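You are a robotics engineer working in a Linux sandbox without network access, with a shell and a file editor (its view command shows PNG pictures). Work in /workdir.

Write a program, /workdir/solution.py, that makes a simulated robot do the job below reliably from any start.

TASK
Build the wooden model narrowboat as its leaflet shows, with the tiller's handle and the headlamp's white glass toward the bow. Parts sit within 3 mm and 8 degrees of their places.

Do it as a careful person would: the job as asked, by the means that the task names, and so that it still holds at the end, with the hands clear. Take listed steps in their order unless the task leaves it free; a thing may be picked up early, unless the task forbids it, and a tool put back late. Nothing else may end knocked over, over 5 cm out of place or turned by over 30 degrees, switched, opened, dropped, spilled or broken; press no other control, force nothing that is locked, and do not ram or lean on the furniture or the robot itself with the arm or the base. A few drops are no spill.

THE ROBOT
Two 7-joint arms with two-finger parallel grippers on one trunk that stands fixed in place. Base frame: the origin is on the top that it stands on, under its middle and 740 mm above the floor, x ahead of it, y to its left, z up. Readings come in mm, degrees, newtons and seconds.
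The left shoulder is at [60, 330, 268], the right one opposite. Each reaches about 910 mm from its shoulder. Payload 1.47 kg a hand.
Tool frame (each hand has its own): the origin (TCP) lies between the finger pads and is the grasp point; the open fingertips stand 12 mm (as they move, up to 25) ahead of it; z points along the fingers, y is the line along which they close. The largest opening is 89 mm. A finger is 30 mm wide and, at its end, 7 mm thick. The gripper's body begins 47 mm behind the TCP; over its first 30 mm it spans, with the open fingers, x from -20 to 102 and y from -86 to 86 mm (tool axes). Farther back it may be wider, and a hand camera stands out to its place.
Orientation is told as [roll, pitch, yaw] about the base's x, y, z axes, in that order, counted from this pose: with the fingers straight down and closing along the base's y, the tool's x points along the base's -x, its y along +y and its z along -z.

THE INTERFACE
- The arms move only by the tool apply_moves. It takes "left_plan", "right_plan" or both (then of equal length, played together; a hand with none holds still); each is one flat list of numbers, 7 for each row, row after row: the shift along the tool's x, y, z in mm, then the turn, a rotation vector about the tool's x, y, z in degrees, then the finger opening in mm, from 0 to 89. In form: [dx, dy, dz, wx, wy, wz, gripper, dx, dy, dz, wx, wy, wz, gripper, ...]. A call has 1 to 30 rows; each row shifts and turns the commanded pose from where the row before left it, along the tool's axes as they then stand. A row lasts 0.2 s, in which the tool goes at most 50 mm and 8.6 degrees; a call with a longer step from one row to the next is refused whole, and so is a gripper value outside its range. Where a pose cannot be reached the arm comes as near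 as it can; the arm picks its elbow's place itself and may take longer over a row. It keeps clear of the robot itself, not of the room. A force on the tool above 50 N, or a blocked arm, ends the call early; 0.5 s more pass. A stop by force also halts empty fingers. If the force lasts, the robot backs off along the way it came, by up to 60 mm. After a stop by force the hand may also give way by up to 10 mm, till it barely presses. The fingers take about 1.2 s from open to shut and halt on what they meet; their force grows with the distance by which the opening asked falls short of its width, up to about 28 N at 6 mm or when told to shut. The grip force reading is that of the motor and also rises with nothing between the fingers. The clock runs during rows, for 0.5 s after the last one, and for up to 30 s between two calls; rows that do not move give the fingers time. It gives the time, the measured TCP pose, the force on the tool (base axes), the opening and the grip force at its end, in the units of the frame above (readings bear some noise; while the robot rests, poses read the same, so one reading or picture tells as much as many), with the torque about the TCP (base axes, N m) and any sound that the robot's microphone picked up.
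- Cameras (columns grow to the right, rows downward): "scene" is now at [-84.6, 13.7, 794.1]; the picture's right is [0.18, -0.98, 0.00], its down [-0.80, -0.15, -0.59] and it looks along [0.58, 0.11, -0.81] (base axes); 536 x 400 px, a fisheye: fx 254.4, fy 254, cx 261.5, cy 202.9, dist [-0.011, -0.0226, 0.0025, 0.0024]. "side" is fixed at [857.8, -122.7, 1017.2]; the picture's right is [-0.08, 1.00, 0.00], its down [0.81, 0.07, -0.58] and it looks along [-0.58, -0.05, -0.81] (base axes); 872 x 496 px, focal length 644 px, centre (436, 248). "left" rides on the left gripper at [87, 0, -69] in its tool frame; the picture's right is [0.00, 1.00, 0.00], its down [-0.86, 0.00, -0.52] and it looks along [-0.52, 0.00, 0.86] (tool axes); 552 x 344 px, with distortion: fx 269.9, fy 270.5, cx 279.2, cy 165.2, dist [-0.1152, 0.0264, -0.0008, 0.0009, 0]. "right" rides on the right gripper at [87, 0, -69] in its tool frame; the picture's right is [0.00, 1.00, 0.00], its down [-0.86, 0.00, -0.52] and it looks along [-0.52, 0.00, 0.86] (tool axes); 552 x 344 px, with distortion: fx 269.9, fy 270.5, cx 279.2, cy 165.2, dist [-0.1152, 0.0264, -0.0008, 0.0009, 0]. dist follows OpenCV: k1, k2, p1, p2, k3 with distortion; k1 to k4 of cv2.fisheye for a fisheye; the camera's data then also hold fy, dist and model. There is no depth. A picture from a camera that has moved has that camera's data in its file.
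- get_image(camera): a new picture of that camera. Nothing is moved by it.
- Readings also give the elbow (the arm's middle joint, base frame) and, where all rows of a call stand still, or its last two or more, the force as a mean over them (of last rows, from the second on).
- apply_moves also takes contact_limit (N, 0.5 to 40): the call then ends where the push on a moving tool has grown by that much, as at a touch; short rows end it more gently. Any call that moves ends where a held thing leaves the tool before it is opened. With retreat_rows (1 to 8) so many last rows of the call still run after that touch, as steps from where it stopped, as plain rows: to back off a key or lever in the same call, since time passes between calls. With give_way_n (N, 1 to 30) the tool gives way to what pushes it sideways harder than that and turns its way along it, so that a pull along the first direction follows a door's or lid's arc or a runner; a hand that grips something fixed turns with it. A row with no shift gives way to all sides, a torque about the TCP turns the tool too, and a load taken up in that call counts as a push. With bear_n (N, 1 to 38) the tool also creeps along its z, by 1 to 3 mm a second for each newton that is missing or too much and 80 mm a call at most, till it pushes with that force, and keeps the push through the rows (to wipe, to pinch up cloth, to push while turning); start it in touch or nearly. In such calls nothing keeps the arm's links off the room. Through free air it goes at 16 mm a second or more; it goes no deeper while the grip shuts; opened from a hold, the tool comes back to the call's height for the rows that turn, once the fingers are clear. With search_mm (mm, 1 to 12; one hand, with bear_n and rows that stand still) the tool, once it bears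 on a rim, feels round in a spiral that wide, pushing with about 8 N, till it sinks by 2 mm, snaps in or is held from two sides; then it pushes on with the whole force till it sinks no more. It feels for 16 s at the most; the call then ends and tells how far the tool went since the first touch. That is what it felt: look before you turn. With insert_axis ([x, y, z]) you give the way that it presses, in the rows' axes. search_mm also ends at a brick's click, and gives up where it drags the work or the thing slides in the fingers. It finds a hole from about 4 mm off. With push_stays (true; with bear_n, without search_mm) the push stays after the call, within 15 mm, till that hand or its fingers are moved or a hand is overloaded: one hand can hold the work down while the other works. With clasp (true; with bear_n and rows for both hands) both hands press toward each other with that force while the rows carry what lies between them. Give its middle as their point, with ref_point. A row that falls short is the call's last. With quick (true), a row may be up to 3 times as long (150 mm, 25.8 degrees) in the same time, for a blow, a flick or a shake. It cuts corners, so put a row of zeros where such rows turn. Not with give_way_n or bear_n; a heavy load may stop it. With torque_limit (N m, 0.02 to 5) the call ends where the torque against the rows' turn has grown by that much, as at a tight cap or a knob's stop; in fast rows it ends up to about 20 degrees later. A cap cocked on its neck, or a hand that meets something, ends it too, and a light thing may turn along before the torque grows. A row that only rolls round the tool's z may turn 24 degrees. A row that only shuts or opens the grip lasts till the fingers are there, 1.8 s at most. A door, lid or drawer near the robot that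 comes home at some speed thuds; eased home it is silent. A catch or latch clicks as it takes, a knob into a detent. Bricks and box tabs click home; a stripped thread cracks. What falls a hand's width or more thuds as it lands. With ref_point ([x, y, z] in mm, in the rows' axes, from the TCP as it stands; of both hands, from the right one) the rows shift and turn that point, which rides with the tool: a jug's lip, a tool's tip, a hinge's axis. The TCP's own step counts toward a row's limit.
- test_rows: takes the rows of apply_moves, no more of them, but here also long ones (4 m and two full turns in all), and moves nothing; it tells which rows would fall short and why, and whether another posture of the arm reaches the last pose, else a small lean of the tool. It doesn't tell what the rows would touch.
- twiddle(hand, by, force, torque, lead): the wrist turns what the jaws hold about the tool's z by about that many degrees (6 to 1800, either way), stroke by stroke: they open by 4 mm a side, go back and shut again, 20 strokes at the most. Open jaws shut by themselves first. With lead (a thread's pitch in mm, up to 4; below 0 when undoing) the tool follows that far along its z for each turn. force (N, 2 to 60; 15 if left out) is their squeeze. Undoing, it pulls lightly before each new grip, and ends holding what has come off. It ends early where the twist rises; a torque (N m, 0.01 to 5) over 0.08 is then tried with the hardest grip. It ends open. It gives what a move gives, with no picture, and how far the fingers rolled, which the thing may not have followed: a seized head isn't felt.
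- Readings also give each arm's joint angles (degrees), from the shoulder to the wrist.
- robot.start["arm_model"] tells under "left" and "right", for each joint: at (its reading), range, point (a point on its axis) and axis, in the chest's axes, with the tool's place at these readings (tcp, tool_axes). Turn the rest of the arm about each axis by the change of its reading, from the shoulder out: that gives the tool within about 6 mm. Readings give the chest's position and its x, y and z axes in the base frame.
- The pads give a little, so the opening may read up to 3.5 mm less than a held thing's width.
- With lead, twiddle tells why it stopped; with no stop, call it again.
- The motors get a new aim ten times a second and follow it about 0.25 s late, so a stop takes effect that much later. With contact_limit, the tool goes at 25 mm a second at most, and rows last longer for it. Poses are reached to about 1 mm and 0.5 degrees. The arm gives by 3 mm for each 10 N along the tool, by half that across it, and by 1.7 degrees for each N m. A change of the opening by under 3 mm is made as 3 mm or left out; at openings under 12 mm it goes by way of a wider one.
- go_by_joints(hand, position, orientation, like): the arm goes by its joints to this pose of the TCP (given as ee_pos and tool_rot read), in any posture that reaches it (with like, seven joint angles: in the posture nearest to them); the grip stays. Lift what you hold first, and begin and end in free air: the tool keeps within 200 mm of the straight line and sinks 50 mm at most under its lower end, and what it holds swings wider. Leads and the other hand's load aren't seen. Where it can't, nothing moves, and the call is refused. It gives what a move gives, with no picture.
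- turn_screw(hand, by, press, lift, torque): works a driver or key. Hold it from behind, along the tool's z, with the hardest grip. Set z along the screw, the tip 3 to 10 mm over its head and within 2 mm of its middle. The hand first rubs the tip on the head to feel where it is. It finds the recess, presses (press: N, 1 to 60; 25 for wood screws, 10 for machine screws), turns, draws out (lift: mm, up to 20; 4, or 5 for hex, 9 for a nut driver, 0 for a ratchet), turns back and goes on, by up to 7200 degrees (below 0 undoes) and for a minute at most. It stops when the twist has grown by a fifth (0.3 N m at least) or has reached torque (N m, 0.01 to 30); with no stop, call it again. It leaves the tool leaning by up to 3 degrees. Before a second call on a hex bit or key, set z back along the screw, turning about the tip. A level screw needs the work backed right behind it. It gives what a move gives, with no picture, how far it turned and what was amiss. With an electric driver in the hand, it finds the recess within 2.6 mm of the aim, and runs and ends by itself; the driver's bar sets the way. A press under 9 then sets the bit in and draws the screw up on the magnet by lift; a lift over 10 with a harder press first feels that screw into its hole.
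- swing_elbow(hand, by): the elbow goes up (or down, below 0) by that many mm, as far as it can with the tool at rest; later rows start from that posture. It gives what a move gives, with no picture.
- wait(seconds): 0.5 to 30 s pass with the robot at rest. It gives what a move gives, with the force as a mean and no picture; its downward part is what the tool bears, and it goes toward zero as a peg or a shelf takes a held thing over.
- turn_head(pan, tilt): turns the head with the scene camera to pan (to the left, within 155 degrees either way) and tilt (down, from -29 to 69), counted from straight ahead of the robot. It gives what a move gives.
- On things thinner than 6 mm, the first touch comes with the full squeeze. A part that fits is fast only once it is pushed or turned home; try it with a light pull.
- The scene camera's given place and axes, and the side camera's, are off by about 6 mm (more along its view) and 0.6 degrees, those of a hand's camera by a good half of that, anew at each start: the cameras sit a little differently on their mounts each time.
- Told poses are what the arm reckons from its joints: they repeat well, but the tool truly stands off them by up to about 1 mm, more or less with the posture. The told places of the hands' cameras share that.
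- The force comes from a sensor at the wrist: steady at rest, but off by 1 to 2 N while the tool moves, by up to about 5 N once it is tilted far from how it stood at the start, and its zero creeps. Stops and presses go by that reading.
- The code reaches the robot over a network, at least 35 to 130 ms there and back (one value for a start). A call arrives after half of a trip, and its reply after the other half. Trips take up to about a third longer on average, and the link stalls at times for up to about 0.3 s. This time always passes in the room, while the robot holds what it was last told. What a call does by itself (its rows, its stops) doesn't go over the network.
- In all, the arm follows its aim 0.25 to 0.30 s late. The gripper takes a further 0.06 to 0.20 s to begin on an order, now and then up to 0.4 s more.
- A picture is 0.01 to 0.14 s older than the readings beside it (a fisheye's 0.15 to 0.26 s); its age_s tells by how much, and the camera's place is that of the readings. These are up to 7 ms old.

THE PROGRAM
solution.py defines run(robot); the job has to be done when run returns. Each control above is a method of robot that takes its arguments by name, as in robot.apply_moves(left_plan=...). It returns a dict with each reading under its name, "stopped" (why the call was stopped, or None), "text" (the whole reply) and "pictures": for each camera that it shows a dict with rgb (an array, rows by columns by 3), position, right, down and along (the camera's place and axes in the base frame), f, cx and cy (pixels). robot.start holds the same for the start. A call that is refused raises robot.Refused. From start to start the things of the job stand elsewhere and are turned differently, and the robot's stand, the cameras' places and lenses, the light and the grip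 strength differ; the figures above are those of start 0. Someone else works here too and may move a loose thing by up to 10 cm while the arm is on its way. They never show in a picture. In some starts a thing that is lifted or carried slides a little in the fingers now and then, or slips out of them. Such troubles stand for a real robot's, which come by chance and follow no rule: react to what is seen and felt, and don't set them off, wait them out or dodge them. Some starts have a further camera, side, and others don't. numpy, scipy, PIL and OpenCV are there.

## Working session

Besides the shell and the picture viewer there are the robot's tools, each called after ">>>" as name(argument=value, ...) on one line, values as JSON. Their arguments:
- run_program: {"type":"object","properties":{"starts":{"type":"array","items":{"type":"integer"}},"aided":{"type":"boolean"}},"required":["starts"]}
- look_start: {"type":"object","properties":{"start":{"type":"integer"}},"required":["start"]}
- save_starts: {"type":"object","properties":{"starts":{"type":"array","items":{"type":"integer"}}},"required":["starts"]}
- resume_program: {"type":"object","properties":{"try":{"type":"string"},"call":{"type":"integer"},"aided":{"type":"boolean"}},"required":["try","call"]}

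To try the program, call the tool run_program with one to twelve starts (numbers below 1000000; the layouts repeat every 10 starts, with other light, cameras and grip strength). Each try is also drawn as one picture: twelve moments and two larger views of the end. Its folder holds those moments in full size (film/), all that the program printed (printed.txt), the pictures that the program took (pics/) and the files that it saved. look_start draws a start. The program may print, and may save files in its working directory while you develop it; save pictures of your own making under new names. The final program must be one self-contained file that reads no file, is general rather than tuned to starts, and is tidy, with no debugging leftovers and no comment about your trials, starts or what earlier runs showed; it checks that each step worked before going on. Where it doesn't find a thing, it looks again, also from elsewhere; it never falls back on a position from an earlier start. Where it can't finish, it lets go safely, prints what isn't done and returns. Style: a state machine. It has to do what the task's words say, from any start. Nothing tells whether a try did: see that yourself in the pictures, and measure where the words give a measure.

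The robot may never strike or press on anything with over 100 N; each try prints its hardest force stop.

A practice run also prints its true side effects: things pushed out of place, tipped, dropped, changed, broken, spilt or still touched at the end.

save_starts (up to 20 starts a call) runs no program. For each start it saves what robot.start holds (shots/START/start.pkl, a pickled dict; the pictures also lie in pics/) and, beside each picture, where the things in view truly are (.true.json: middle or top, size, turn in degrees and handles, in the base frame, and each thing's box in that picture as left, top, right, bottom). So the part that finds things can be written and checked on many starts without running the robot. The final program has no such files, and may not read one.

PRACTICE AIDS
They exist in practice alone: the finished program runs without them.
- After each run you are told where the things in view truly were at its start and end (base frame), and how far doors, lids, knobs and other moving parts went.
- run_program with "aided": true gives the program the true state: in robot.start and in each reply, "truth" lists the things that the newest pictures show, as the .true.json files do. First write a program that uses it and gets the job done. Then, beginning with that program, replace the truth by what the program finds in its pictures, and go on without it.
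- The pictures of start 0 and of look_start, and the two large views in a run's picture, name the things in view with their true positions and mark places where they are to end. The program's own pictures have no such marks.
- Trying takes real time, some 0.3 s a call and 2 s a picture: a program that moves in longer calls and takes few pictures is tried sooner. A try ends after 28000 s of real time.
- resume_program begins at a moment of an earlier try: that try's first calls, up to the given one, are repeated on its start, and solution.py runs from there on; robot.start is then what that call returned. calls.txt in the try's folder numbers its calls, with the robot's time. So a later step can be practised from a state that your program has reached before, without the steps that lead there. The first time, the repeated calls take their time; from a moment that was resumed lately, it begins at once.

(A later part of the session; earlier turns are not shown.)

```bash
cd /workdir && cat src/c_vision.py src/c_vision2.py
```

```text
# ---------------------------------------------------------------- seeing

# For each paint, and last for the table: mean and spread of brightness, redness and blueness (see View._tints).
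TINTS = np.array([
    [(-0.45, 0.66, 0.14), (0.32, 0.17, 0.11)], [(-0.73, -0.55, -0.09), (0.30, 0.19, 0.10)],
    [(-0.75, -0.42, 0.65), (0.38, 0.14, 0.14)], [(-0.10, 0.46, -0.25), (0.32, 0.10, 0.20)],
    [(-0.08, 0.12, -0.55), (0.30, 0.10, 0.20)], [(-0.30, 0.11, -0.56), (0.38, 0.10, 0.22)],
    [(-1.40, -0.06, 0.16), (0.42, 0.07, 0.10)], [(0.22, -0.11, 0.14), (0.20, 0.04, 0.05)],
    [(-0.10, -0.15, 0.23), (0.20, 0.03, 0.04)], [(-0.82, 0.01, 0.18), (0.24, 0.05, 0.06)],
    [(-0.05, 0.01, -0.02), (0.30, 0.05, 0.08)], [(0.03, -0.10, 0.18), (0.25, 0.04, 0.05)],
    [(-0.08, 0.01, -0.01), (0.26, 0.04, 0.055)]], "f4")
TYPICAL_TABLE = np.array([5.2, 0.2, -0.33], "f4")


def paint_evidence(tints):
    """For each paint and for the table, how much each pixel looks like it: from -1 to 1."""
    distances = np.array([np.sqrt(cv2.transform(np.square((tints - mean) / spread), np.ones((1, 3))))
                          for mean, spread in TINTS])
    rival = np.minimum(distances[TABLE], 3.2)
    evidence = np.clip((rival - distances) / 1.5, -1, 1)
    evidence[TABLE] = np.clip(3 - distances[TABLE], -1, 1)
    return evidence.astype("f2")


class Camera:
    """A hand's camera: how it truly sits on its mount, and how the bare table looks to it."""

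    def __init__(self, picture, tool):
        self.place = inverse(tool) @ told_pose(picture)
        self.offset = np.eye(4)
        self.table_tints = []  # as seen from high up


def told_pose(picture):
    axes = np.array([picture["right"], picture["down"], picture["along"]]).T
    return frame(picture["position"], Rotation.from_matrix(axes).as_matrix())


class View:
    """One picture, with what stood in front of the camera as it was taken."""

    def __init__(self, picture, camera, opening):
        self.camera, self.told = camera, told_pose(picture)
        self.tool = self.told @ inverse(camera.place)
        self.fingers = moved(finger_solids(round(opening)), self.tool)
        self.focal = np.array([picture["f"], picture["fy"]], "f4")
        self.middle, self.dist = np.array([picture["cx"], picture["cy"]], "f4"), np.array(picture["dist"], "f4")
        self.colours = cv2.GaussianBlur(picture["rgb"].astype("f4"), (0, 0), 0.6)
        self.size = np.array(self.colours.shape[1::-1])
        self.grid = np.mgrid[0:self.size[0]:2, 0:self.size[1]:2].T + 0.5  # the middles of blocks of four pixels
        self.evidence = paint_evidence(self._tints())

    @property
    def pose(self):
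        return self.told @ self.camera.offset

    def _tints(self):
        """Each pixel's brightness, redness and blueness, counted from the table's."""
        tints = np.log(self.colours + 12) @ np.array([[0.5, 1, 0], [0.4, -1, -1], [0.1, 0, 1]], "f4")
        pixels = self.grid[::3, ::3].reshape(-1, 2).astype(int)
        x, y, _ = self.on_level(pixels, 0).T
        ground = tints[pixels[:, 1], pixels[:, 0]][(x > 0) & (x < 390) & (abs(y) < 480)]
        known = self.camera.table_tints
        table = np.median(known, axis=0) if known else TYPICAL_TABLE
        for spread in [(0.45, 0.05, 0.06)] if known else [(0.7, 0.15, 0.15), (0.5, 0.1, 0.1), (0.5, 0.07, 0.07)]:
            bare = (abs(ground - table) < spread).all(1)
            if bare.sum() > 300:
                table = np.median(ground[bare], axis=0)
        if bare.sum() > 300 and self.pose[2, 3] > 300:
            known.append(table)
        return tints - table

    def pixels(self, points):
        """Where points, given in the camera's frame, show in the picture."""
        depth = np.maximum(points[..., 2], 1)
        x, y = points[..., 0] / depth, points[..., 1] / depth
        k1, k2, p1, p2, k3 = self.dist
        r = np.minimum(x * x + y * y, 4)
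        gain = 1 + r * (k1 + r * (k2 + r * k3))
        return np.stack([x * gain + 2 * p1 * x * y + p2 * (r + 2 * x * x),
                         y * gain + p1 * (r + 2 * y * y) + 2 * p2 * x * y], -1) * self.focal + self.middle

    def rays(self, pixels):
        """The directions of pixels in the base frame."""
        plain = (np.reshape(pixels, (-1, 1, 2)).astype(float) - self.middle) / self.focal
        plain = cv2.undistortPointsIter(plain, np.eye(3), self.dist, None, None, (cv2.TERM_CRITERIA_COUNT, 12, 0))
        return unit(np.c_[plain[:, 0], np.ones(len(plain))]) @ self.pose[:3, :3].T

    def on_level(self, pixels, height):
        eye, rays = self.pose[:3, 3], self.rays(pixels)
        return eye + rays * ((height - eye[2]) / np.minimum(rays[:, 2:], -1e-6))

    def inside(self, pixels, margin=0):
        return ((pixels >= margin) & (pixels <= self.size - 1 - margin)).all(-1)

    def shows(self, points, screens=(), margin=5):
        """Which of some points are in the picture and not hidden."""
        eye = self.pose[:3, 3]
        local = carry(inverse(self.pose), points)
        depth = cast([*self.fingers, *screens], eye, unit(points - eye))[0]
        return self.inside(self.pixels(local), margin) & (local[:, 2] > 20) & (
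            depth > np.linalg.norm(local, axis=1) - 2)

    def sample(self, image, pixels):
        pixels = pixels.astype("f4")
        return cv2.remap(image, pixels[..., 0], pixels[..., 1], cv2.INTER_CUBIC, borderMode=cv2.BORDER_REPLICATE)

    def paint_at(self, pixels, paints):
        """From -1 to 1, how much pixels look like those paints."""
        spots = np.clip(np.rint(pixels), 0, self.size - 1).astype(int)
        return self.evidence[paints, spots[..., 1], spots[..., 0]].astype(float)


def outline(view, shape, pose, screens, margin):
    """The shape's edge points that the view should show: index, pixel, normal there, paints on both sides."""
    seen = inverse(view.pose) @ pose
    eye = inverse(seen)[:3, 3]
    a, b = (((eye - shape.edge) * face).sum(1) > 0 for face in (shape.face_a, shape.face_b))
    points = carry(seen, shape.edge)
    pixels = view.pixels(points)
    sharp = (shape.face_a * shape.face_b).sum(1) < 0.8
    index = np.flatnonzero(((a != b) | (a & b & sharp)) & view.inside(pixels, margin + 2) & (points[:, 2] > 20))
    if not len(index):
        return index, np.zeros((0, 2)), np.zeros((0, 2)), np.zeros((2, 0), int)
    pixels, distance = pixels[index], np.linalg.norm(points[index], axis=1)
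    along = view.pixels(points[index] + 0.1 * shape.tangent[index] @ seen[:3, :3].T) - pixels
    normals = unit(along[:, ::-1] * [1, -1])

    def beside(steps):
        return view.rays(np.vstack([pixels + step * normals for step in steps]))

    depth, paint, facing = (np.array(np.split(part, 2)) for part in
                            cast(shape.solids, eye, beside((-0.3, 0.3)) @ pose[:3, :3]))
    hidden = cast([*view.fingers, *screens], view.pose[:3, 3], beside((-margin, 0, margin)))[0].reshape(3, -1)
    good = (abs(depth.min(0) - distance - 0.75) < 2.25) & (hidden[1] > distance - 1.5)
    good &= hidden.min(0) > distance - 3 - 2 * margin * distance / view.focal[0]
    good &= (paint[0] != paint[1]) | ((facing[0] * facing[1]).sum(1) < 0.5)
    return index[good], pixels[good], normals[good], paint[:, good]


def find_edges(view, pixels, normals, paints, reach):
    """How far along each normal the likeliest edge lies, and how clear it is."""
    steps = np.arange(-reach - 1, reach + 1.01, 0.5)
    spots = pixels[:, None] + steps[:, None] * normals[:, None]
    colours = view.sample(view.colours, spots)
    slope = np.linalg.norm(colours[:, 2:] - colours[:, :-2], axis=2)
    before, here, after = slope[:, :-2], slope[:, 1:-1], slope[:, 2:]
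    steps, spots = steps[2:-2], spots[:, 2:-2]
    merit = np.where((here > before) & (here >= after), np.sqrt(here), 0) * np.exp(-0.5 * (steps / reach) ** 2)
    for side, paint in zip((-2, 2), paints):
        likeness = view.paint_at(spots + side * normals[:, None], paint[:, None])
        merit *= np.where(paint[:, None] < 0, 1, 1.6 + likeness)
    best = np.arange(len(merit)), merit.argmax(1)
    bend = np.minimum(before[best] - 2 * here[best] + after[best], -1e-6)
    shift = steps[best[1]] + np.clip(0.25 * (before[best] - after[best]) / bend, -0.5, 0.5)
    return shift, np.where(merit[best] > 0, np.clip((here[best] - 3) / 9, 0, 1), 0)


def stiffness(shifts, turns, axes=np.eye(3)):
    """How firmly a pose is believed, from its spreads along and about some axes."""
    both = np.kron(np.eye(2), axes)
    return both @ np.diag(np.r_[np.broadcast_to(shifts, 3), np.broadcast_to(turns, 3)] ** -2.0) @ both.T


def depth_belief(view, point, spread):
    """The belief that a point keeps its distance from a camera, which one picture tells poorly."""
    sight = unit(point - view.pose[:3, 3])
    return block_diag(np.outer(sight, sight) / spread ** 2, np.zeros((3, 3)))


def edge_equations(view, shape, pose, screens, reach):
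    """How the found edges' misses change with the thing's pose and with the camera's, the misses, their weights."""
    index, pixels, normals, paints = outline(view, shape, pose, screens, max(reach, 2.5))
    if len(index) < 6:
        return np.zeros((0, 12)), np.zeros(0), np.zeros(0)
    shift, clear = find_edges(view, pixels, normals, paints, reach)
    points = carry(pose, shape.edge[index])
    local = carry(inverse(view.pose), points)
    pull = np.array([((view.pixels(local + 0.01 * axis) - pixels) * normals).sum(1) for axis in np.eye(3)]).T / 0.01
    outer = pull @ view.pose[:3, :3].T
    rates = np.c_[outer, np.radians(np.cross(points - carry(pose, shape.centre), outer)),
                  -pull, -np.radians(np.cross(local, pull))]
    return rates, shift, clear * np.where((paints[0] == paints[1]), 0.4, 1)


@dataclasses.dataclass
class Fit:
    pose: np.ndarray
    support: float  # the share of the outline that lies on edges
    points: int
    firmness: np.ndarray


def refine(shape, pose, views, belief, screens=(), reaches=(4, 2.5, 1.5, 1.5), calibrate=False, start=None):
    """Fits a shape's outline to the pictures, held to `pose` by the 6x6 `belief`.

    With `calibrate`, the views' camera is fitted on its mount as well.
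    """
    camera, believed = views[0].camera, pose
    pose = pose if start is None else start
    free = 12 if calibrate else 6
    prior = block_diag(belief, stiffness(4, 0.7))[:free, :free]
    for reach in reaches:
        parts = [edge_equations(view, shape, pose, screens, reach) for view in views]
        rates, misses, clear = (np.concatenate(column) for column in zip(*parts))
        share = np.concatenate([np.full(len(part[1]), min(1, 60 / (part[2].sum() + 1))) for part in parts])
        drift = np.r_[carry(pose, shape.centre) - carry(believed, shape.centre), rotvec_of(pose @ inverse(believed)),
                      camera.offset[:3, 3], rotvec_of(camera.offset)][:free]
        rates, step, scale = rates[:, :free], np.zeros(free), reach / 4
        for softness in (3, 2, 1.3, 1, 1, 1):
            weights = share * clear / (scale ** 2 + ((misses - rates @ step) / softness) ** 2)
            firmness = rates.T @ (rates * weights[:, None]) + prior
            step = np.linalg.solve(firmness, rates.T @ (weights * misses) - prior @ drift)
        pose = nudge(pose, step[:6], shape.centre)
        if calibrate:
            camera.offset = camera.offset @ frame(step[6:9]) @ turn(step[9:])
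    on_edge = (clear > 0.1) & (abs(misses - rates @ step) < 0.8)
    return Fit(pose, on_edge.sum() / max(len(misses), 1), len(misses), firmness[:6, :6])


# ---------------------------------------------------------------- finding things

FIELD = np.array([(-80, -700), (680, 700)])  # corners of the area in which things are sought
CERTAIN = 0.66  # a merit that needs no second look
COLOURS = (RED, GREEN, BLUE, ORANGE, YELLOW, BRASS)
# For each paint of the large things, the paints that cannot be mistaken for it.
STANDING_OUT = {RED: (CREAM, GREEN, BLUE), GREEN: (CREAM, RED, BLUE), BLUE: (CREAM, RED, GREEN), PINE: (),
                CREAM: (*COLOURS, BLACK), BLACK: (*COLOURS, CREAM), GREY: COLOURS, WALNUT: COLOURS}


class Thing:
    """One thing of a kind, where it is believed to be."""

    def __init__(self, kind, pose, merit=0.0):
        if kind is RING and pose[2, 2] < 0:
            pose = nudge(pose, np.r_[0, 0, 0, 180 * pose[:3, 0]], kind.shape.centre)
        if kind.folds == ROUND:
            up = pose[2, :3]
            pose = pose @ turn(Z * np.degrees(np.arctan2(up[1], up[0])))
        self.kind, self.pose, self.merit = kind, pose, merit
        self.solids = moved(kind.shape.solids, pose)
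        self.centre = carry(pose, kind.shape.centre)
        self.bounds = box(*zip(kind.shape.corners.min(0), kind.shape.corners.max(0)), GREY).moved(pose)

    def share_inside(self, other):
        """How much of its surface, pegs aside, lies well within another thing."""
        skin = self.kind.shape.skin[self.kind.shape.skin[:, 2] > 0]
        return (other.kind.shape.clearance(carry(inverse(other.pose) @ self.pose, skin)) < -1).mean()

    def overlaps(self, other):
        return (max(self.share_inside(other), other.share_inside(self)) > 0.15
                or np.linalg.norm(self.centre - other.centre) < 9)


def off_rest(kind, pose):
    """The turn that sets a part square on the side that it comes nearest to resting on."""
    ups = np.array([carry(spin, rest[2, :3]) for rest in kind.rests for spin in kind.turns]) @ pose[:3, :3].T
    return rotvec_of(swing(ups[ups[:, 2].argmax()], Z))


def rested(kind, pose):
    """The pose, set square on the side that it nearly rests on and on the table that it nearly touches."""
    if np.linalg.norm(off_rest(kind, pose)) < 7:
        pose = nudge(pose, np.r_[0, 0, 0, off_rest(kind, pose)], kind.shape.centre)
    grounded = kind.grounded(pose)
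    return grounded if pose[2, 3] - grounded[2, 3] < 2.5 else pose


def solids_of(things):
    return [solid for thing in things for solid in thing.solids]


def cover(view, outlines):
    """The pixels within the convex outlines of some sets of points, and just round them."""
    mask, seen = np.zeros(view.size[::-1], np.uint8), inverse(view.pose)
    for points in outlines:
        local = carry(seen, points)
        if (local[:, 2] > 20).sum() > 2:
            pixels = np.clip(view.pixels(local[local[:, 2] > 20]), -2000, 2000)
            cv2.fillConvexPoly(mask, cv2.convexHull(np.rint(pixels).astype(np.int32)), 1)
    return cv2.dilate(mask, np.ones((5, 5))) > 0


class Remainder:
    """What a view shows besides the fingers and the things that are known."""

    def __init__(self, view, known):
        self.view, self.evidence = view, view.evidence.astype("f4")
        self.solids = solids_of(thing for thing in known if thing.kind is not LEAFLET)
        large = [thing for thing in known if not thing.kind.small and thing.kind is not LEAFLET]
        expected = cast(solids_of(large), view.pose[:3, 3], view.rays(view.grid))[1].reshape(view.grid.shape[:2])
        covers = [(cover(view, [carry(thing.pose, thing.kind.shape.edge) for thing in known if thing not in large]), ())]
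        for paint, others in STANDING_OUT.items():
            mask = cv2.resize((expected == paint).astype(np.uint8), view.size, interpolation=cv2.INTER_NEAREST)
            covers.append((cv2.dilate(mask, np.ones((6, 6))) > 0, others))
        self.ground = self.evidence[TABLE] > 0
        for covered, others in covers:
            for paint in set(range(TABLE)) - set(others):
                np.minimum(self.evidence[paint], -0.2, out=self.evidence[paint], where=covered)
            self.ground |= covered
        self.hidden = cover(view, [solid.corners for solid in [*view.fingers, *TRUNK]])
        self.hidden[[0, -1]] = self.hidden[:, [0, -1]] = True
        self.evidence[:, self.hidden] = 0

    def painted(self, kind):
        speck = np.ones((2, 2) if kind.small else (5, 5))
        gap = np.ones([2 * int(900 / max(self.view.pose[2, 3], 130)) + 1] * 2)
        mask = (self.evidence[list(kind.keys)].max(0) > 0.6).astype(np.uint8)
        return cv2.morphologyEx(cv2.morphologyEx(mask, cv2.MORPH_OPEN, speck), cv2.MORPH_CLOSE, gap)

    def patches(self, kind):
        """For each patch that could be a thing of that kind: how likely it is one, its pixel, and its place."""
        view, shape = self.view, kind.shape
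        count, labels, stats, middles = cv2.connectedComponentsWithStats(self.painted(kind))
        if count == 1:
            return
        eye, rays = view.pose[:3, 3], view.rays(middles[1:])
        behind = eye[2] + np.minimum(cast(self.solids, eye, rays)[0], 1e4) * np.minimum(rays[:, 2], -0.1)
        spots = view.on_level(middles[1:], np.maximum(behind, 0)[:, None] + 12)
        scale = np.linalg.norm(spots - eye, axis=1) / view.focal[0]
        share = stats[1:, 4] * scale ** 2 / (shape.skin_area * np.isin(shape.skin_paint, kind.keys).sum() / 3)
        within = ((spots[:, :2] > FIELD[0]) & (spots[:, :2] < FIELD[1])).all(1)
        short = stats[1:, 2:4].max(1) * scale < 4 * shape.radius
        for k in np.flatnonzero(within & short & (share > 0.12) & (share < 5)):
            patch = (labels == k + 1).astype(np.uint8)
            around = cv2.dilate(patch, np.ones((15, 15))) > cv2.dilate(patch, np.ones((7, 7)))
            ground = (self.ground[around & ~self.hidden].sum() + 1) / ((around & ~self.hidden).sum() + 2)
            yield min(share[k], 1 / share[k]) * (ground ** 3 if kind.small else 1), middles[k + 1], spots[k]

    def read(self, points, paint):
        """The evidence for a paint at some points, and whether the view shows them."""
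        local = carry(inverse(self.view.pose), points)
        x, y = np.moveaxis(np.clip(self.view.pixels(local) + 0.5, 0, self.view.size - 1).astype(int), -1, 0)
        shown = ~self.hidden[y, x] & (local[..., 2] > 20)
        return self.evidence[paint, y, x] * shown, shown

    def denies(self, kind, spot):
        """Whether the view shows that place plainly, and none of the kind's paints there."""
        points = spot + np.mgrid[-8:9:4, -8:9:4, 0:1].reshape(3, -1).T
        return self.read(points, TABLE)[0].min() > -0.9 and all(
            shown.all() and evidence.max() < 0.3 for evidence, shown in (self.read(points, key) for key in kind.keys))

    def score(self, shape, rotations, places, step):
        """How well the paints of every so many points of a shape match in each of many poses."""
        view, seen = self.view, inverse(self.view.pose)
        rotations = (seen[:3, :3] @ rotations).transpose(0, 2, 1)
        points = shape.skin[::step] @ rotations + carry(seen, places)[:, None]
        facing = -(shape.skin_normal[::step] @ (rotations @ unit(points.mean(1))[:, :, None]))[..., 0]
        spots = np.clip(view.pixels(points.astype("f4")) + 0.5, 0, view.size - 1).astype(int)
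        return (np.maximum(facing, 0) * self.evidence[shape.skin_paint[::step], spots[..., 1], spots[..., 0]]).sum(1)


def rough_poses(kind, remainders, starts, tumbled):
    """The best poses near some starting ones, sought by sliding and turning them: on their level, or any way."""
    shape, random = kind.shape, np.random.default_rng(0)
    headings = np.arange(0, 360 / (2 if kind.folds == 2 else 1), 30)
    turned = [(k, nudge(start, np.r_[0, 0, 0, Z * heading], shape.centre)) for k, start in enumerate(starts)
              for heading in (headings[:1] if kind.folds == ROUND and abs(start[2, 2]) > 0.99 else headings)]
    origins, poses = map(np.array, zip(*turned))
    rotations, centres = poses[:, :3, :3], poses[:, :3, :3] @ shape.centre + poses[:, :3, 3]
    brood, step = 16 if kind.small and not tumbled else 32, len(shape.skin) // 110 + 1
    stride = min(shape.radius, 80) / 3 if tumbled else shape.radius / 3
    spread = np.array([stride, stride, 0.6 * stride * tumbled, 14 * tumbled, 14 * tumbled, 14])
    for size in np.geomspace(1, 0.08, 12 if tumbled else 7):
        steps = random.normal(0, size, (len(centres), brood, 6)) * spread
        steps *= random.uniform(0.3 - 0.3 * tumbled, 1.3, steps.shape) * (np.arange(brood) > 0)[:, None]
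        spins = Rotation.from_rotvec(steps[..., 3:].reshape(-1, 3), degrees=True).as_matrix().reshape(-1, brood, 3, 3)
        tried, middles = spins @ rotations[:, None], centres[:, None] + steps[..., :3]
        middles[..., 2] = np.maximum(middles[..., 2], (tried[..., 2, :] @ (shape.centre - shape.corners).T).max(-1))
        places = (middles - tried @ shape.centre).reshape(-1, 3)
        scores = sum(part.score(shape, tried.reshape(-1, 3, 3), places, step if size > 0.3 else 1)
                     for part in remainders).reshape(-1, brood)
        rows = np.argsort(-scores.max(1))
        leaders = np.sort(np.unique(origins[rows], return_index=True)[1])
        rows = np.r_[rows[leaders], np.delete(rows, leaders)][:max(16, int(0.75 * len(rows)))]
        best = rows, scores[rows].argmax(1)
        origins, rotations, centres, scores = origins[rows], tried[best], middles[best], scores[best]
    kept = []
    for origin, rotation, centre, score in zip(origins, rotations, centres, scores):
        pose = frame(centre - rotation @ shape.centre, rotation)
        if score > max(0, 0.65 * scores[0]) and all(
                (origin != k and not tumbled) or difference(kind, pose, other)[1] > 24 for k, other in kept):
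            kept.append((origin, pose))
    return [pose for _, pose in kept[:len(starts) + (4 if kind.small else 1)]]


def difference(kind, a, b):
    """Distance and angle between two poses of a kind, as far as they can be told apart."""
    apart = gap_between(a, b, kind.shape.centre)[0]
    if kind.folds == ROUND:
        angle = angle_between(a[:3, 2], b[:3, 2])
        return apart, min(angle, 180 - angle) if kind is RING else angle
    return apart, min(gap_between(a @ spin, b)[1] for spin in kind.turns)


def merit_of(shape, pose, views, screens):
    """From 0 to 1, how well the pictures bear a pose out: by its edges, its paints, and what lies round it."""
    edges, spill, paints = [], [], []
    for view in views:
        index, pixels, normals, sides = outline(view, shape, pose, screens, 2.5)
        if len(index) < 6:
            continue
        shift, clear = find_edges(view, pixels, normals, sides, 2)
        telling = (sides[0] != sides[1]) & (sides != PINE).all(0)
        edges += list(((clear > 0.1) * np.exp(-0.5 * (shift / 0.9) ** 2))[telling])
        outside = pixels + np.where(sides[0] < 0, -4, 4)[:, None] * normals
        spill += list(view.paint_at(outside, sides.max(0))[telling & (sides.min(0) < 0)] > 0.5)
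        skin = carry(pose, shape.skin)
        facing = (unit(view.pose[:3, 3] - skin) * (shape.skin_normal @ pose[:3, :3].T)).sum(1) > 0.3
        bare = facing & (shape.skin_paint != PINE) & view.shows(skin, screens, 2)
        paints += list(view.paint_at(view.pixels(carry(inverse(view.pose), skin[bare])), shape.skin_paint[bare]))
    if min(len(edges), len(spill), len(paints)) < 10:
        return 0.0
    return np.mean(edges) * (1 - 0.7 * np.mean(spill)) * np.clip(0.5 + 0.6 * np.mean(paints), 0, 1)


def seeing(views, kind, pose, most=3):
    """The views that show most of a thing, nearest first."""
    points = carry(pose, kind.shape.skin[::len(kind.shape.skin) // 24])
    shares = [view.shows(points).mean() for view in views]
    ranks = [np.linalg.norm(view.pose[:3, 3] - points.mean(0)) / (share + 0.01) for view, share in zip(views, shares)]
    return [views[k] for k in np.argsort(ranks) if shares[k] > (0.4 if kind.small else 0.2)][:most]


def sharpen(kind, pose, views, screens, tumbled=False):
    """The thing near a rough pose, fitted to its edges."""
    lift, tilt = (5, 8) if tumbled else (1.5, 6) if kind.small else (0.25, 0.4)
    belief = stiffness((8, 8, lift), (tilt, tilt, 12 if kind.small else 5))
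    pose = refine(kind.shape, pose, views, belief, screens, (8, 5, 3, 2, 1.5)).pose
    return Thing(kind, pose, merit_of(kind.shape, pose, views, screens))


def sightings(kind, remainders):
    """Each patch of a kind's paints once, the likeliest first: how likely, its view, its pixel and its place."""
    patches = [(fit * 0.3 ** sum(kind.small and other.denies(kind, spot) for other in remainders if other is not part),
                part.view, pixel, spot) for part in remainders for fit, pixel, spot in part.patches(kind)]
    kept = []
    for fit, view, pixel, spot in sorted(patches, key=lambda patch: -patch[0]):
        if fit > 0.08 and all(np.linalg.norm(spot - other) > kind.shape.radius + 6 for *_, other in kept):
            kept.append((fit, view, pixel, spot))
    return kept


def explain(kind, view, pixel, remainders, screens, tumbled):
    """The thing of that kind that best explains the patch at a pixel, or None."""
    eye, ray = view.pose[:3, 3], view.rays(pixel)[0]
    rests = kind.rests + ([frame(Z * kind.perch)] if kind.perch else [])
    depth, _, normal = cast(screens, eye, ray[None])
    level = (eye + depth[0] * ray)[2] if normal[0, 2] > 0.9 else 0
    if tumbled:
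        downs = [down for down in itertools.product((-1, 0, 1), repeat=3) if 0 < np.abs(down).sum() < 3
                 and (kind.folds == 1 or down[1] >= 0) and (kind.folds != ROUND or down[0] == 0)]
        rests = [kind.lying(down, level) for down in downs]
    elif level:
        rests += [raised(rest, level) for rest in [*kind.rests, np.eye(4)]]
    centres = [carry(rest, kind.shape.centre) for rest in rests]
    starts = [frame(view.on_level(pixel, centre[2])[0] - centre) @ rest for rest, centre in zip(rests, centres)]
    views = [part.view for part in remainders]
    near = views if tumbled else [view] + seeing(views, kind, starts[0])

    def best(poses):
        return max((sharpen(kind, pose, seeing(views, kind, pose) or [view], screens, tumbled) for pose in poses),
                   key=lambda thing: thing.merit, default=None)

    thing = best(rough_poses(kind, [part for part in remainders if part.view in near], starts, tumbled)[:10])
    other = thing and best(thing.pose @ spin for spin in kind.lookalikes)
    return other if other and other.merit > thing.merit else thing


def discover(kinds, views, known, near=None, tumbled=False):
    """The things of some kinds that the views show besides those known; each patch goes to the kind it fits best.

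    They are sought lying on one of their sides or, if `tumbled`, leaning any way.
    """
    remainders, screens, offers = [Remainder(view, known) for view in views], solids_of(known), []
    for kind in kinds:
        places = [place for place in sightings(kind, remainders)
                  if near is None or np.linalg.norm((place[3] - near)[:2]) < 20 + kind.shape.radius + 30 * tumbled]
        for _, view, pixel, _ in places[:4]:
            thing = explain(kind, view, pixel, remainders, screens, tumbled)
            if thing and thing.merit > 0.3:
                offers.append(thing)
                if thing.merit > CERTAIN and not kind.small:
                    break
    found = []
    for thing in sorted(offers, key=lambda offer: -offer.merit):
        wanted = sum(other.kind is thing.kind for other in found) < thing.kind.count
        if wanted and not any(thing.overlaps(other) for other in found + known):
            found.append(thing)
    return found


def identify(kinds, views, known, spot):
    """The thing of one of some kinds that close views show at a place, however it lies; or None."""
    found = discover(kinds, views, known, spot)[:1]
    merit = max([thing.merit for thing in found] + [0.4])
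    if merit < 0.85 and (len(kinds) <= 2 or (found and merit < CERTAIN)):
        leaning = discover(kinds if len(kinds) <= 2 else [found[0].kind], views, known, spot, tumbled=True)
        found = [thing for thing in leaning if thing.merit > merit + 0.05] + found
    return next((thing for thing in found if thing.merit > 0.4), None)


def find_fixture(kind, views, known, cell=6):
    """A large thing that stands level, found by matching its top against maps of the whole field; or None."""
    shape, remainders = kind.sought, [Remainder(view, known) for view in views]
    grid = np.moveaxis(np.mgrid[FIELD[0, 0]:FIELD[1, 0]:cell, FIELD[0, 1]:FIELD[1, 1]:cell, 0:1], 0, -1)[:, :, 0]
    upward = shape.skin_normal[:, 2] > 0.3
    layers = np.c_[shape.skin_paint, np.rint(shape.skin[:, 2] / 8) * 8].astype(int)
    rim, headings, (rows, columns) = int(shape.radius / cell) + 12, np.arange(0, 360, 4), grid.shape[:2]
    scores = np.zeros((len(headings), rows, columns), "f4")
    for paint, height in np.unique(layers[upward], axis=0):
        points = shape.skin[upward & (layers == (paint, height)).all(1)]
        evidence, shown = np.sum([part.read(grid + Z * height, paint) for part in remainders], axis=0)
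        chart = np.pad(evidence / (shown + 0.3), rim).astype("f4")
        for score, heading in zip(scores, headings):
            for i, j in np.rint(carry(turn(Z * heading), points)[:, :2] / cell).astype(int) + rim:
                score += chart[i:i + rows, j:j + columns]
    things = []
    for _ in range(3):
        k, row, column = np.unravel_index(scores.argmax(), scores.shape)
        pose = flat(*grid[row, column, :2], headings[k])
        things.append(sharpen(kind, pose, seeing(views, kind, pose) or views, solids_of(known)))
        alike = (headings - headings[k] + 20) % 360 <= 40
        scores[alike, max(row - 4, 0):row + 5, max(column - 4, 0):column + 5] = -np.inf
    best = max(things, key=lambda thing: thing.merit)
    return best if best.merit > 0.3 else None
```

```bash
cd /workdir && cat src/f_bench.py
```

```text
# ---------------------------------------------------------------- the bench

WALLS = [box((-900, -520), (-1400, 1400), (0, 1500), GREY)] + [  # nothing is known about the room beyond these
    box((-900, 1400), (side * 930, side * 1400), (0, 1500), GREY) for side in (-1, 1)]
# Places to look at from high up, on a hand's own side: x, y, the bearings to try, and the elevation.
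SURVEYS = (((410, 130, (0, -30), 70), (430, 400, (0, 30, -30), 73),
            (120, 480, (180, 150, -150, 120, -120), 65), (130, 130, (180, 150, -150), 70)),
           ((470, 250, (40, 70, 10), 65), (500, 0, (-20, 0), 60), (300, 560, (90, 60, 120), 70),
            (40, 460, (-150, 180, -120), 60), (60, 170, (150, 180, 120), 55), (270, 0, (-90, -60, -120), 80)))
# Views of the hull that tell how a camera sits: place along the hull, distance, bearing, elevation.
CALIBRATION = ((-130, 190, 0, 80), (-130, 170, -90, 50), (130, 190, 0, 45), (130, 170, 90, 60), (0, 260, 180, 65),
               (130, 210, 50, 75), (-130, 210, -50, 68), (0, 240, 90, 72), (0, 240, -90, 72))


class Bench:
    """The arms, what is known to be on the table, and the looking that keeps this knowledge fresh."""

    def __init__(self, robot):
        self.robot, readings = robot, dict(robot.start)
        self.arms = [Arm(robot, hand, readings) for hand in HANDS]
        self.cameras = {arm: Camera(robot.start["pictures"][arm.hand], arm.pose) for arm in self.arms}
        for arm, mate in zip(self.arms, self.arms[::-1]):
            arm.mate = mate
        self.active = self.arms[0]
        self.fixtures = {}
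        self.loose, self.built, self.holders = [], [], []
        self.seated = set()  # the steps that are done
        self.span = -330, 330  # how far to each side the table is known to reach
        self.calibrated = set()

    # -- what is where

    @property
    def hull(self):
        return self.fixtures[HULL]

    def things(self, without=None):
        return [thing for thing in [*self.fixtures.values(), *self.built, *self.loose] if thing is not without]

    def missing(self):
        known = [thing.kind for thing in self.things()]
        return [kind for kind in PARTS if known.count(kind) < kind.count]

    def seat(self, step):
        _, x, z = STEPS[step]
        return self.hull.pose @ frame((x, 0, z))

    def in_seat(self, step, pose, leniency=1.0):
        apart, askew = difference(STEPS[step][0], pose, self.seat(step))
        return apart < 2.8 * leniency and askew < 8 * leniency

    def place_boat(self, pose):
        self.fixtures[HULL] = Thing(HULL, pose)
        self.built = [Thing(STEPS[step][0], self.seat(step)) for step in sorted(self.seated)]

    def background(self):
        """Solids that stand for the leaflet and for the other people's things behind it."""
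        if LEAFLET not in self.fixtures:
            return [box((385, 900), (-420, 420), (0, 275), GREY), box((600, 1200), (-450, 450), (0, 600), GREY)]
        foot, wide = self.fixtures[LEAFLET].pose, (-214, 214)
        return moved([Solid(slab((-4, 200), wide, 0), slab((148, 200), wide, 268), GREY),
                      box((200, 700), (-330, 330), (0, 600), GREY), box((145, 700), (-900, 900), (0, 50), GREY)], foot)

    def obstacles(self, without=None):
        """Coarse solids for planning the arms' ways."""
        solids = [thing.bounds for thing in self.things(without) if thing.kind is not LEAFLET]
        return solids + self.holders + self.background() + WALLS

    def surroundings(self, without=None):
        """Fine solids for planning where the fingers go."""
        return solids_of(self.things(without)) + self.holders + self.background() + TRUNK

    # -- taking turns

    @contextlib.contextmanager
    def planning(self):
        """Within this, each arm plans as if its mate were out of the way."""
        for arm in self.arms:
            arm.taken_as_parked = True
        try:
            yield
        finally:
            for arm in self.arms:
                arm.taken_as_parked = False

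    def park(self, arm):
        if gap_between(arm.pose, arm.park_pose)[0] > 10:
            solids = self.obstacles()
            if not (arm.travel(arm.park_pose, PARK_JOINTS, solids) or arm.go(arm.park_pose, solids)):
                raise Trouble(f"the {arm.hand} arm found no way to its resting place")

    def use(self, arm):
        self.park(arm.mate)
        self.active = arm

    # -- looking

    def snap(self, arm):
        arm.rest()
        picture = self.robot.get_image(camera=arm.hand)["pictures"][arm.hand]
        return View(picture, self.cameras[arm], arm.opening)

    def standpoints(self, arm, target, distance, bearings, elevation):
        """The ways in which an arm can look at a place: cost, bearing, pose and posture of each."""
        solids, found = self.obstacles(), []
        screens = TRUNK + (self.background() if LEAFLET in self.fixtures else [])
        with self.planning():
            for bearing in bearings:
                pose = camera_pose(np.array(target, float), distance, bearing, elevation)
                eye = carry(pose, CAMERA_PLACE)
                if cast(screens, eye, unit(target - eye)[None])[0][0] < distance - 25:
                    continue
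                postures = arm.postures([pose], solids, WIDEST)
                if postures and (arm.margins(postures[0][1], solids, hand_outline(WIDEST)) > (6, 16, CRUISE + 6)).all():
                    found.append((postures[0][0], bearing, pose, postures[0][1]))
        return sorted(found, key=lambda standpoint: standpoint[0])

    def view_from(self, arm, pose, posture):
        """The view from a standpoint with the fingers wide open, or None if there is no way to it."""
        self.use(arm)
        if not arm.travel(pose, posture, self.obstacles()):
            return None
        if arm.grip < WIDEST:
            arm.set_grip(WIDEST)
        return self.snap(arm)

    def look(self, arm, target, distance, bearings, elevation):
        """A list with one view of a place from the best of some bearings, or an empty one."""
        for _, _, pose, posture in self.standpoints(arm, target, distance, bearings, elevation):
            if view := self.view_from(arm, pose, posture):
                return [view]
        return []

    def circle(self, target, distance, count, first=0):
        """Yields views of a place from well different sides, with the arm that gets round it best."""
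        def spread(standpoint, taken):
            apart = min((abs((standpoint[1] - other[1] + 180) % 360 - 180) for other in taken), default=110)
            return min(apart, 110) - 0.4 * standpoint[0]

        tours = []
        for arm in self.arms:
            standpoints = []
            for farther, elevation in (0, 56), (0, 72), (40, 45), (40, 60), (85, 42), (40, 85), (85, 60), (85, 85):
                if len({bearing for cost, bearing, _, _ in standpoints if cost < 90}) < 2 * count:
                    found = self.standpoints(arm, target, distance + farther, range(first, first + 360, 30), elevation)
                    standpoints += [(cost + farther / 2, *rest) for cost, *rest in found]
            taken, worth = [], 25.0 * (arm is self.active)
            while standpoints and len(taken) < count + 2:
                best = max(range(len(standpoints)), key=lambda k: spread(standpoints[k], taken))
                worth += max(spread(standpoints[best], taken), 5) * (len(taken) < count)
                taken.append(standpoints.pop(best))
            tours.append((worth * bool(taken), arm, sorted(taken[:count], key=lambda s: s[3][6]) + taken[count:]))
        for _, arm, tour in sorted(tours, key=lambda tour: -tour[0]):
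            left = count
            for _, _, pose, posture in tour:
                if left and (view := self.view_from(arm, pose, posture)):
                    left -= 1
                    yield view
            if left < count:
                return

    def survey(self, arm, number):
        """Views of an arm's side of the table; each number of survey looks from other places."""
        views = []
        for x, y, bearings, elevation in SURVEYS[number % 2]:
            x, y, veer = np.array([x, y, 0]) + arm.random.uniform(-50, 50, 3) * (number > 1)
            views += self.look(arm, np.array([x, arm.side * y, 0]), 430, arm.side * np.add(bearings, veer), elevation)
        return views

    def find_fixtures(self, kinds, views):
        for kind in kinds:
            thing = self.fixtures.get(kind) or find_fixture(kind, views, self.things())
            if thing:
                self.fixtures[kind] = thing

    def track_boat(self, views, level, screens=(), reaches=(7, 4.5, 3, 2, 1.5, 1.5)):
        """Fits the boat to some views, by what carries the seats on that level. False if they show it gone."""
        steps = [step for step in self.seated if not STEPS[step][0].small and (
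            level < ROOF_TOP or STEPS[step][0] is ROOF)]
        guide = Shape(seated_solids(steps) + hull_solids() * (level < ROOF_TOP), 3, 10)
        screens = [*screens, *solids_of(thing for thing in self.built if thing.kind.small)]
        pose = self.hull.pose
        fit = refine(guide, flat(*pose[:2, 3], yaw_of(pose)), views,
                     stiffness((2, 2, 0.7), (0.2, 0.2, 0.6)), screens, reaches, start=pose)
        LOG("boat", fit.support, fit.points, fit.pose)
        SHOW("boat", views[-1], [(guide, fit.pose)], screens)
        if fit.support > 0.45:
            self.place_boat(fit.pose)
        return fit.support > 0.45 or fit.points < 25

    def find_boat(self, views):
        """Finds the boat anew, with what is built on it."""
        boat = Kind("boat", Shape(HULL.shape.solids + seated_solids(self.seated), 4, 3000), ())
        thing = find_fixture(boat, views, [thing for thing in self.fixtures.values() if thing.kind is not HULL])
        if thing:
            self.place_boat(thing.pose)
        return bool(thing)

    def calibrate(self, arm):
        """Finds how a hand's camera sits on its mount, from several views of the hull."""
        views = []
        for x, distance, bearing, elevation in CALIBRATION:
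            if len(views) < 5:
                bearings = arm.side * bearing + np.array([0, 25, -25])
                views += self.look(arm, carry(self.hull.pose, (x, 0, DECK)), distance, bearings, elevation)
        if len(views) < 3:
            raise Trouble(f"the {arm.hand} camera got too few views of the hull")
        level = flat(*self.hull.pose[:2, 3], yaw_of(self.hull.pose))
        fit = refine(HULL.shape, level, views, stiffness((8, 8, 0.3), (0.1, 0.1, 2)),
                     reaches=(14, 11, 9, 7, 5, 3, 2, 1.5, 1.5), calibrate=True)
        LOG("calibration", len(views), fit.support)
        if fit.support < 0.5:
            self.cameras[arm].offset = np.eye(4)
            del self.fixtures[HULL]
            raise Trouble(f"the {arm.hand} camera's views of the hull do not agree")
        self.place_boat(fit.pose)
        self.calibrated.add(arm)

    def examine(self, thing, views, level=None):
        """The pose of a thing near where it is believed, or None. With a level, the boat is fitted there as well."""
        shape, screens = thing.kind.shape, solids_of(self.things(thing))
        if not views:
            return None
        if level is not None:
            self.track_boat(views, level, thing.solids)
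        belief = stiffness(1.5, 3) + depth_belief(views[0], thing.centre, 0.3) * (len(views) == 1)
        pose = refine(shape, thing.pose, views, belief, screens, (6, 4, 2.5, 1.5, 1.5)).pose
        merit = merit_of(shape, pose, views, screens)
        LOG("examine", thing.kind, len(views), merit, difference(thing.kind, pose, thing.pose))
        SHOW("examine", views[-1], [(shape, pose)], screens)
        return pose if merit > 0.4 else None

    def astray(self):
        """Looks along the boat. Returns the steps whose fitting is not seen in its seat, each with that fitting."""
        doubtful = [step for step in sorted(self.seated) if STEPS[step][0].small]
        for x, distance, first in ((-105, 230, 0), (90, 230, 0), (-105, 190, 15), (90, 190, 15)):
            near = [step for step in doubtful if (STEPS[step][1] < 0) == (x < 0)]
            views = list(self.circle(carry(self.hull.pose, (x, 0, ROOF_LEVEL)), distance, 3, first)) if near else []
            if views and self.track_boat(views, DECK):
                for step, thing in zip(sorted(self.seated), self.built):
                    pose = self.examine(thing, seeing(views, thing.kind, thing.pose)) if step in near else None
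                    if pose is not None and self.in_seat(step, pose, 1.25):
                        doubtful.remove(step)
        return [(step, thing) for step, thing in zip(sorted(self.seated), self.built) if step in doubtful]

    def note(self, thing):
        """Takes a part as lying loose; where the roof is first seen, its rest is under it."""
        self.loose.append(thing)
        self.span = min(self.span[0], thing.centre[1]), max(self.span[1], thing.centre[1])
        if thing.kind is ROOF and not self.holders:
            self.holders = moved(roof_rest_solids(), flat(*thing.centre[:2], yaw_of(thing.pose)))

    def inspect(self, spot, likely):
        """Looks closely at a place and notes the missing part that lies there, if one does."""
        kinds, views = [kind for kind in self.missing() if kind.small] if likely.small else [likely], []
        for view in self.circle(spot, 175 if likely.small else 170 + likely.shape.radius / 2, 3):
            views.append(view)
            remainder = Remainder(view, self.things())
            if len(views) == 1 and likely.small and all(remainder.denies(kind, spot) for kind in kinds):
                return
        thing = identify(kinds, views, self.things(), spot) if views else None
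        LOG("inspect", spot, likely, len(views), thing)
        if thing:
            self.note(thing)

    def take_stock(self, views, visits=14):
        """Notes the missing parts that some views from afar show, going close to each small or doubtful one."""
        self.find_fixtures(FIXTURES, views)
        guesses, visited = [], []
        for thing in discover([kind for kind in self.missing() if not kind.small], views, self.things()):
            if thing.merit > CERTAIN:
                self.note(thing)
            else:
                guesses.append((2 + thing.merit, thing.centre, thing.kind))
        while len(visited) < visits and self.missing():
            remainders, here = [Remainder(view, self.things()) for view in views], self.active.pose[:3, 3]
            spots = guesses + [(fit - (kind in (CHIMNEY, ROOF)) - (spot[0] > 570), spot, kind)
                               for kind in self.missing() for fit, _, _, spot in sightings(kind, remainders)]
            spots = [(fit - np.linalg.norm(spot - here) / 1500, spot, kind) for fit, spot, kind in spots
                     if kind in self.missing() and all(
                         np.linalg.norm(spot - other) > max(25, kind.shape.radius / 2) for other, sought in visited
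                         if sought is kind or (sought.small and kind.small))]
            if not spots:
                break
            visited.append(max(spots, key=lambda spot: spot[0])[1:])
            self.inspect(*visited[-1])
```

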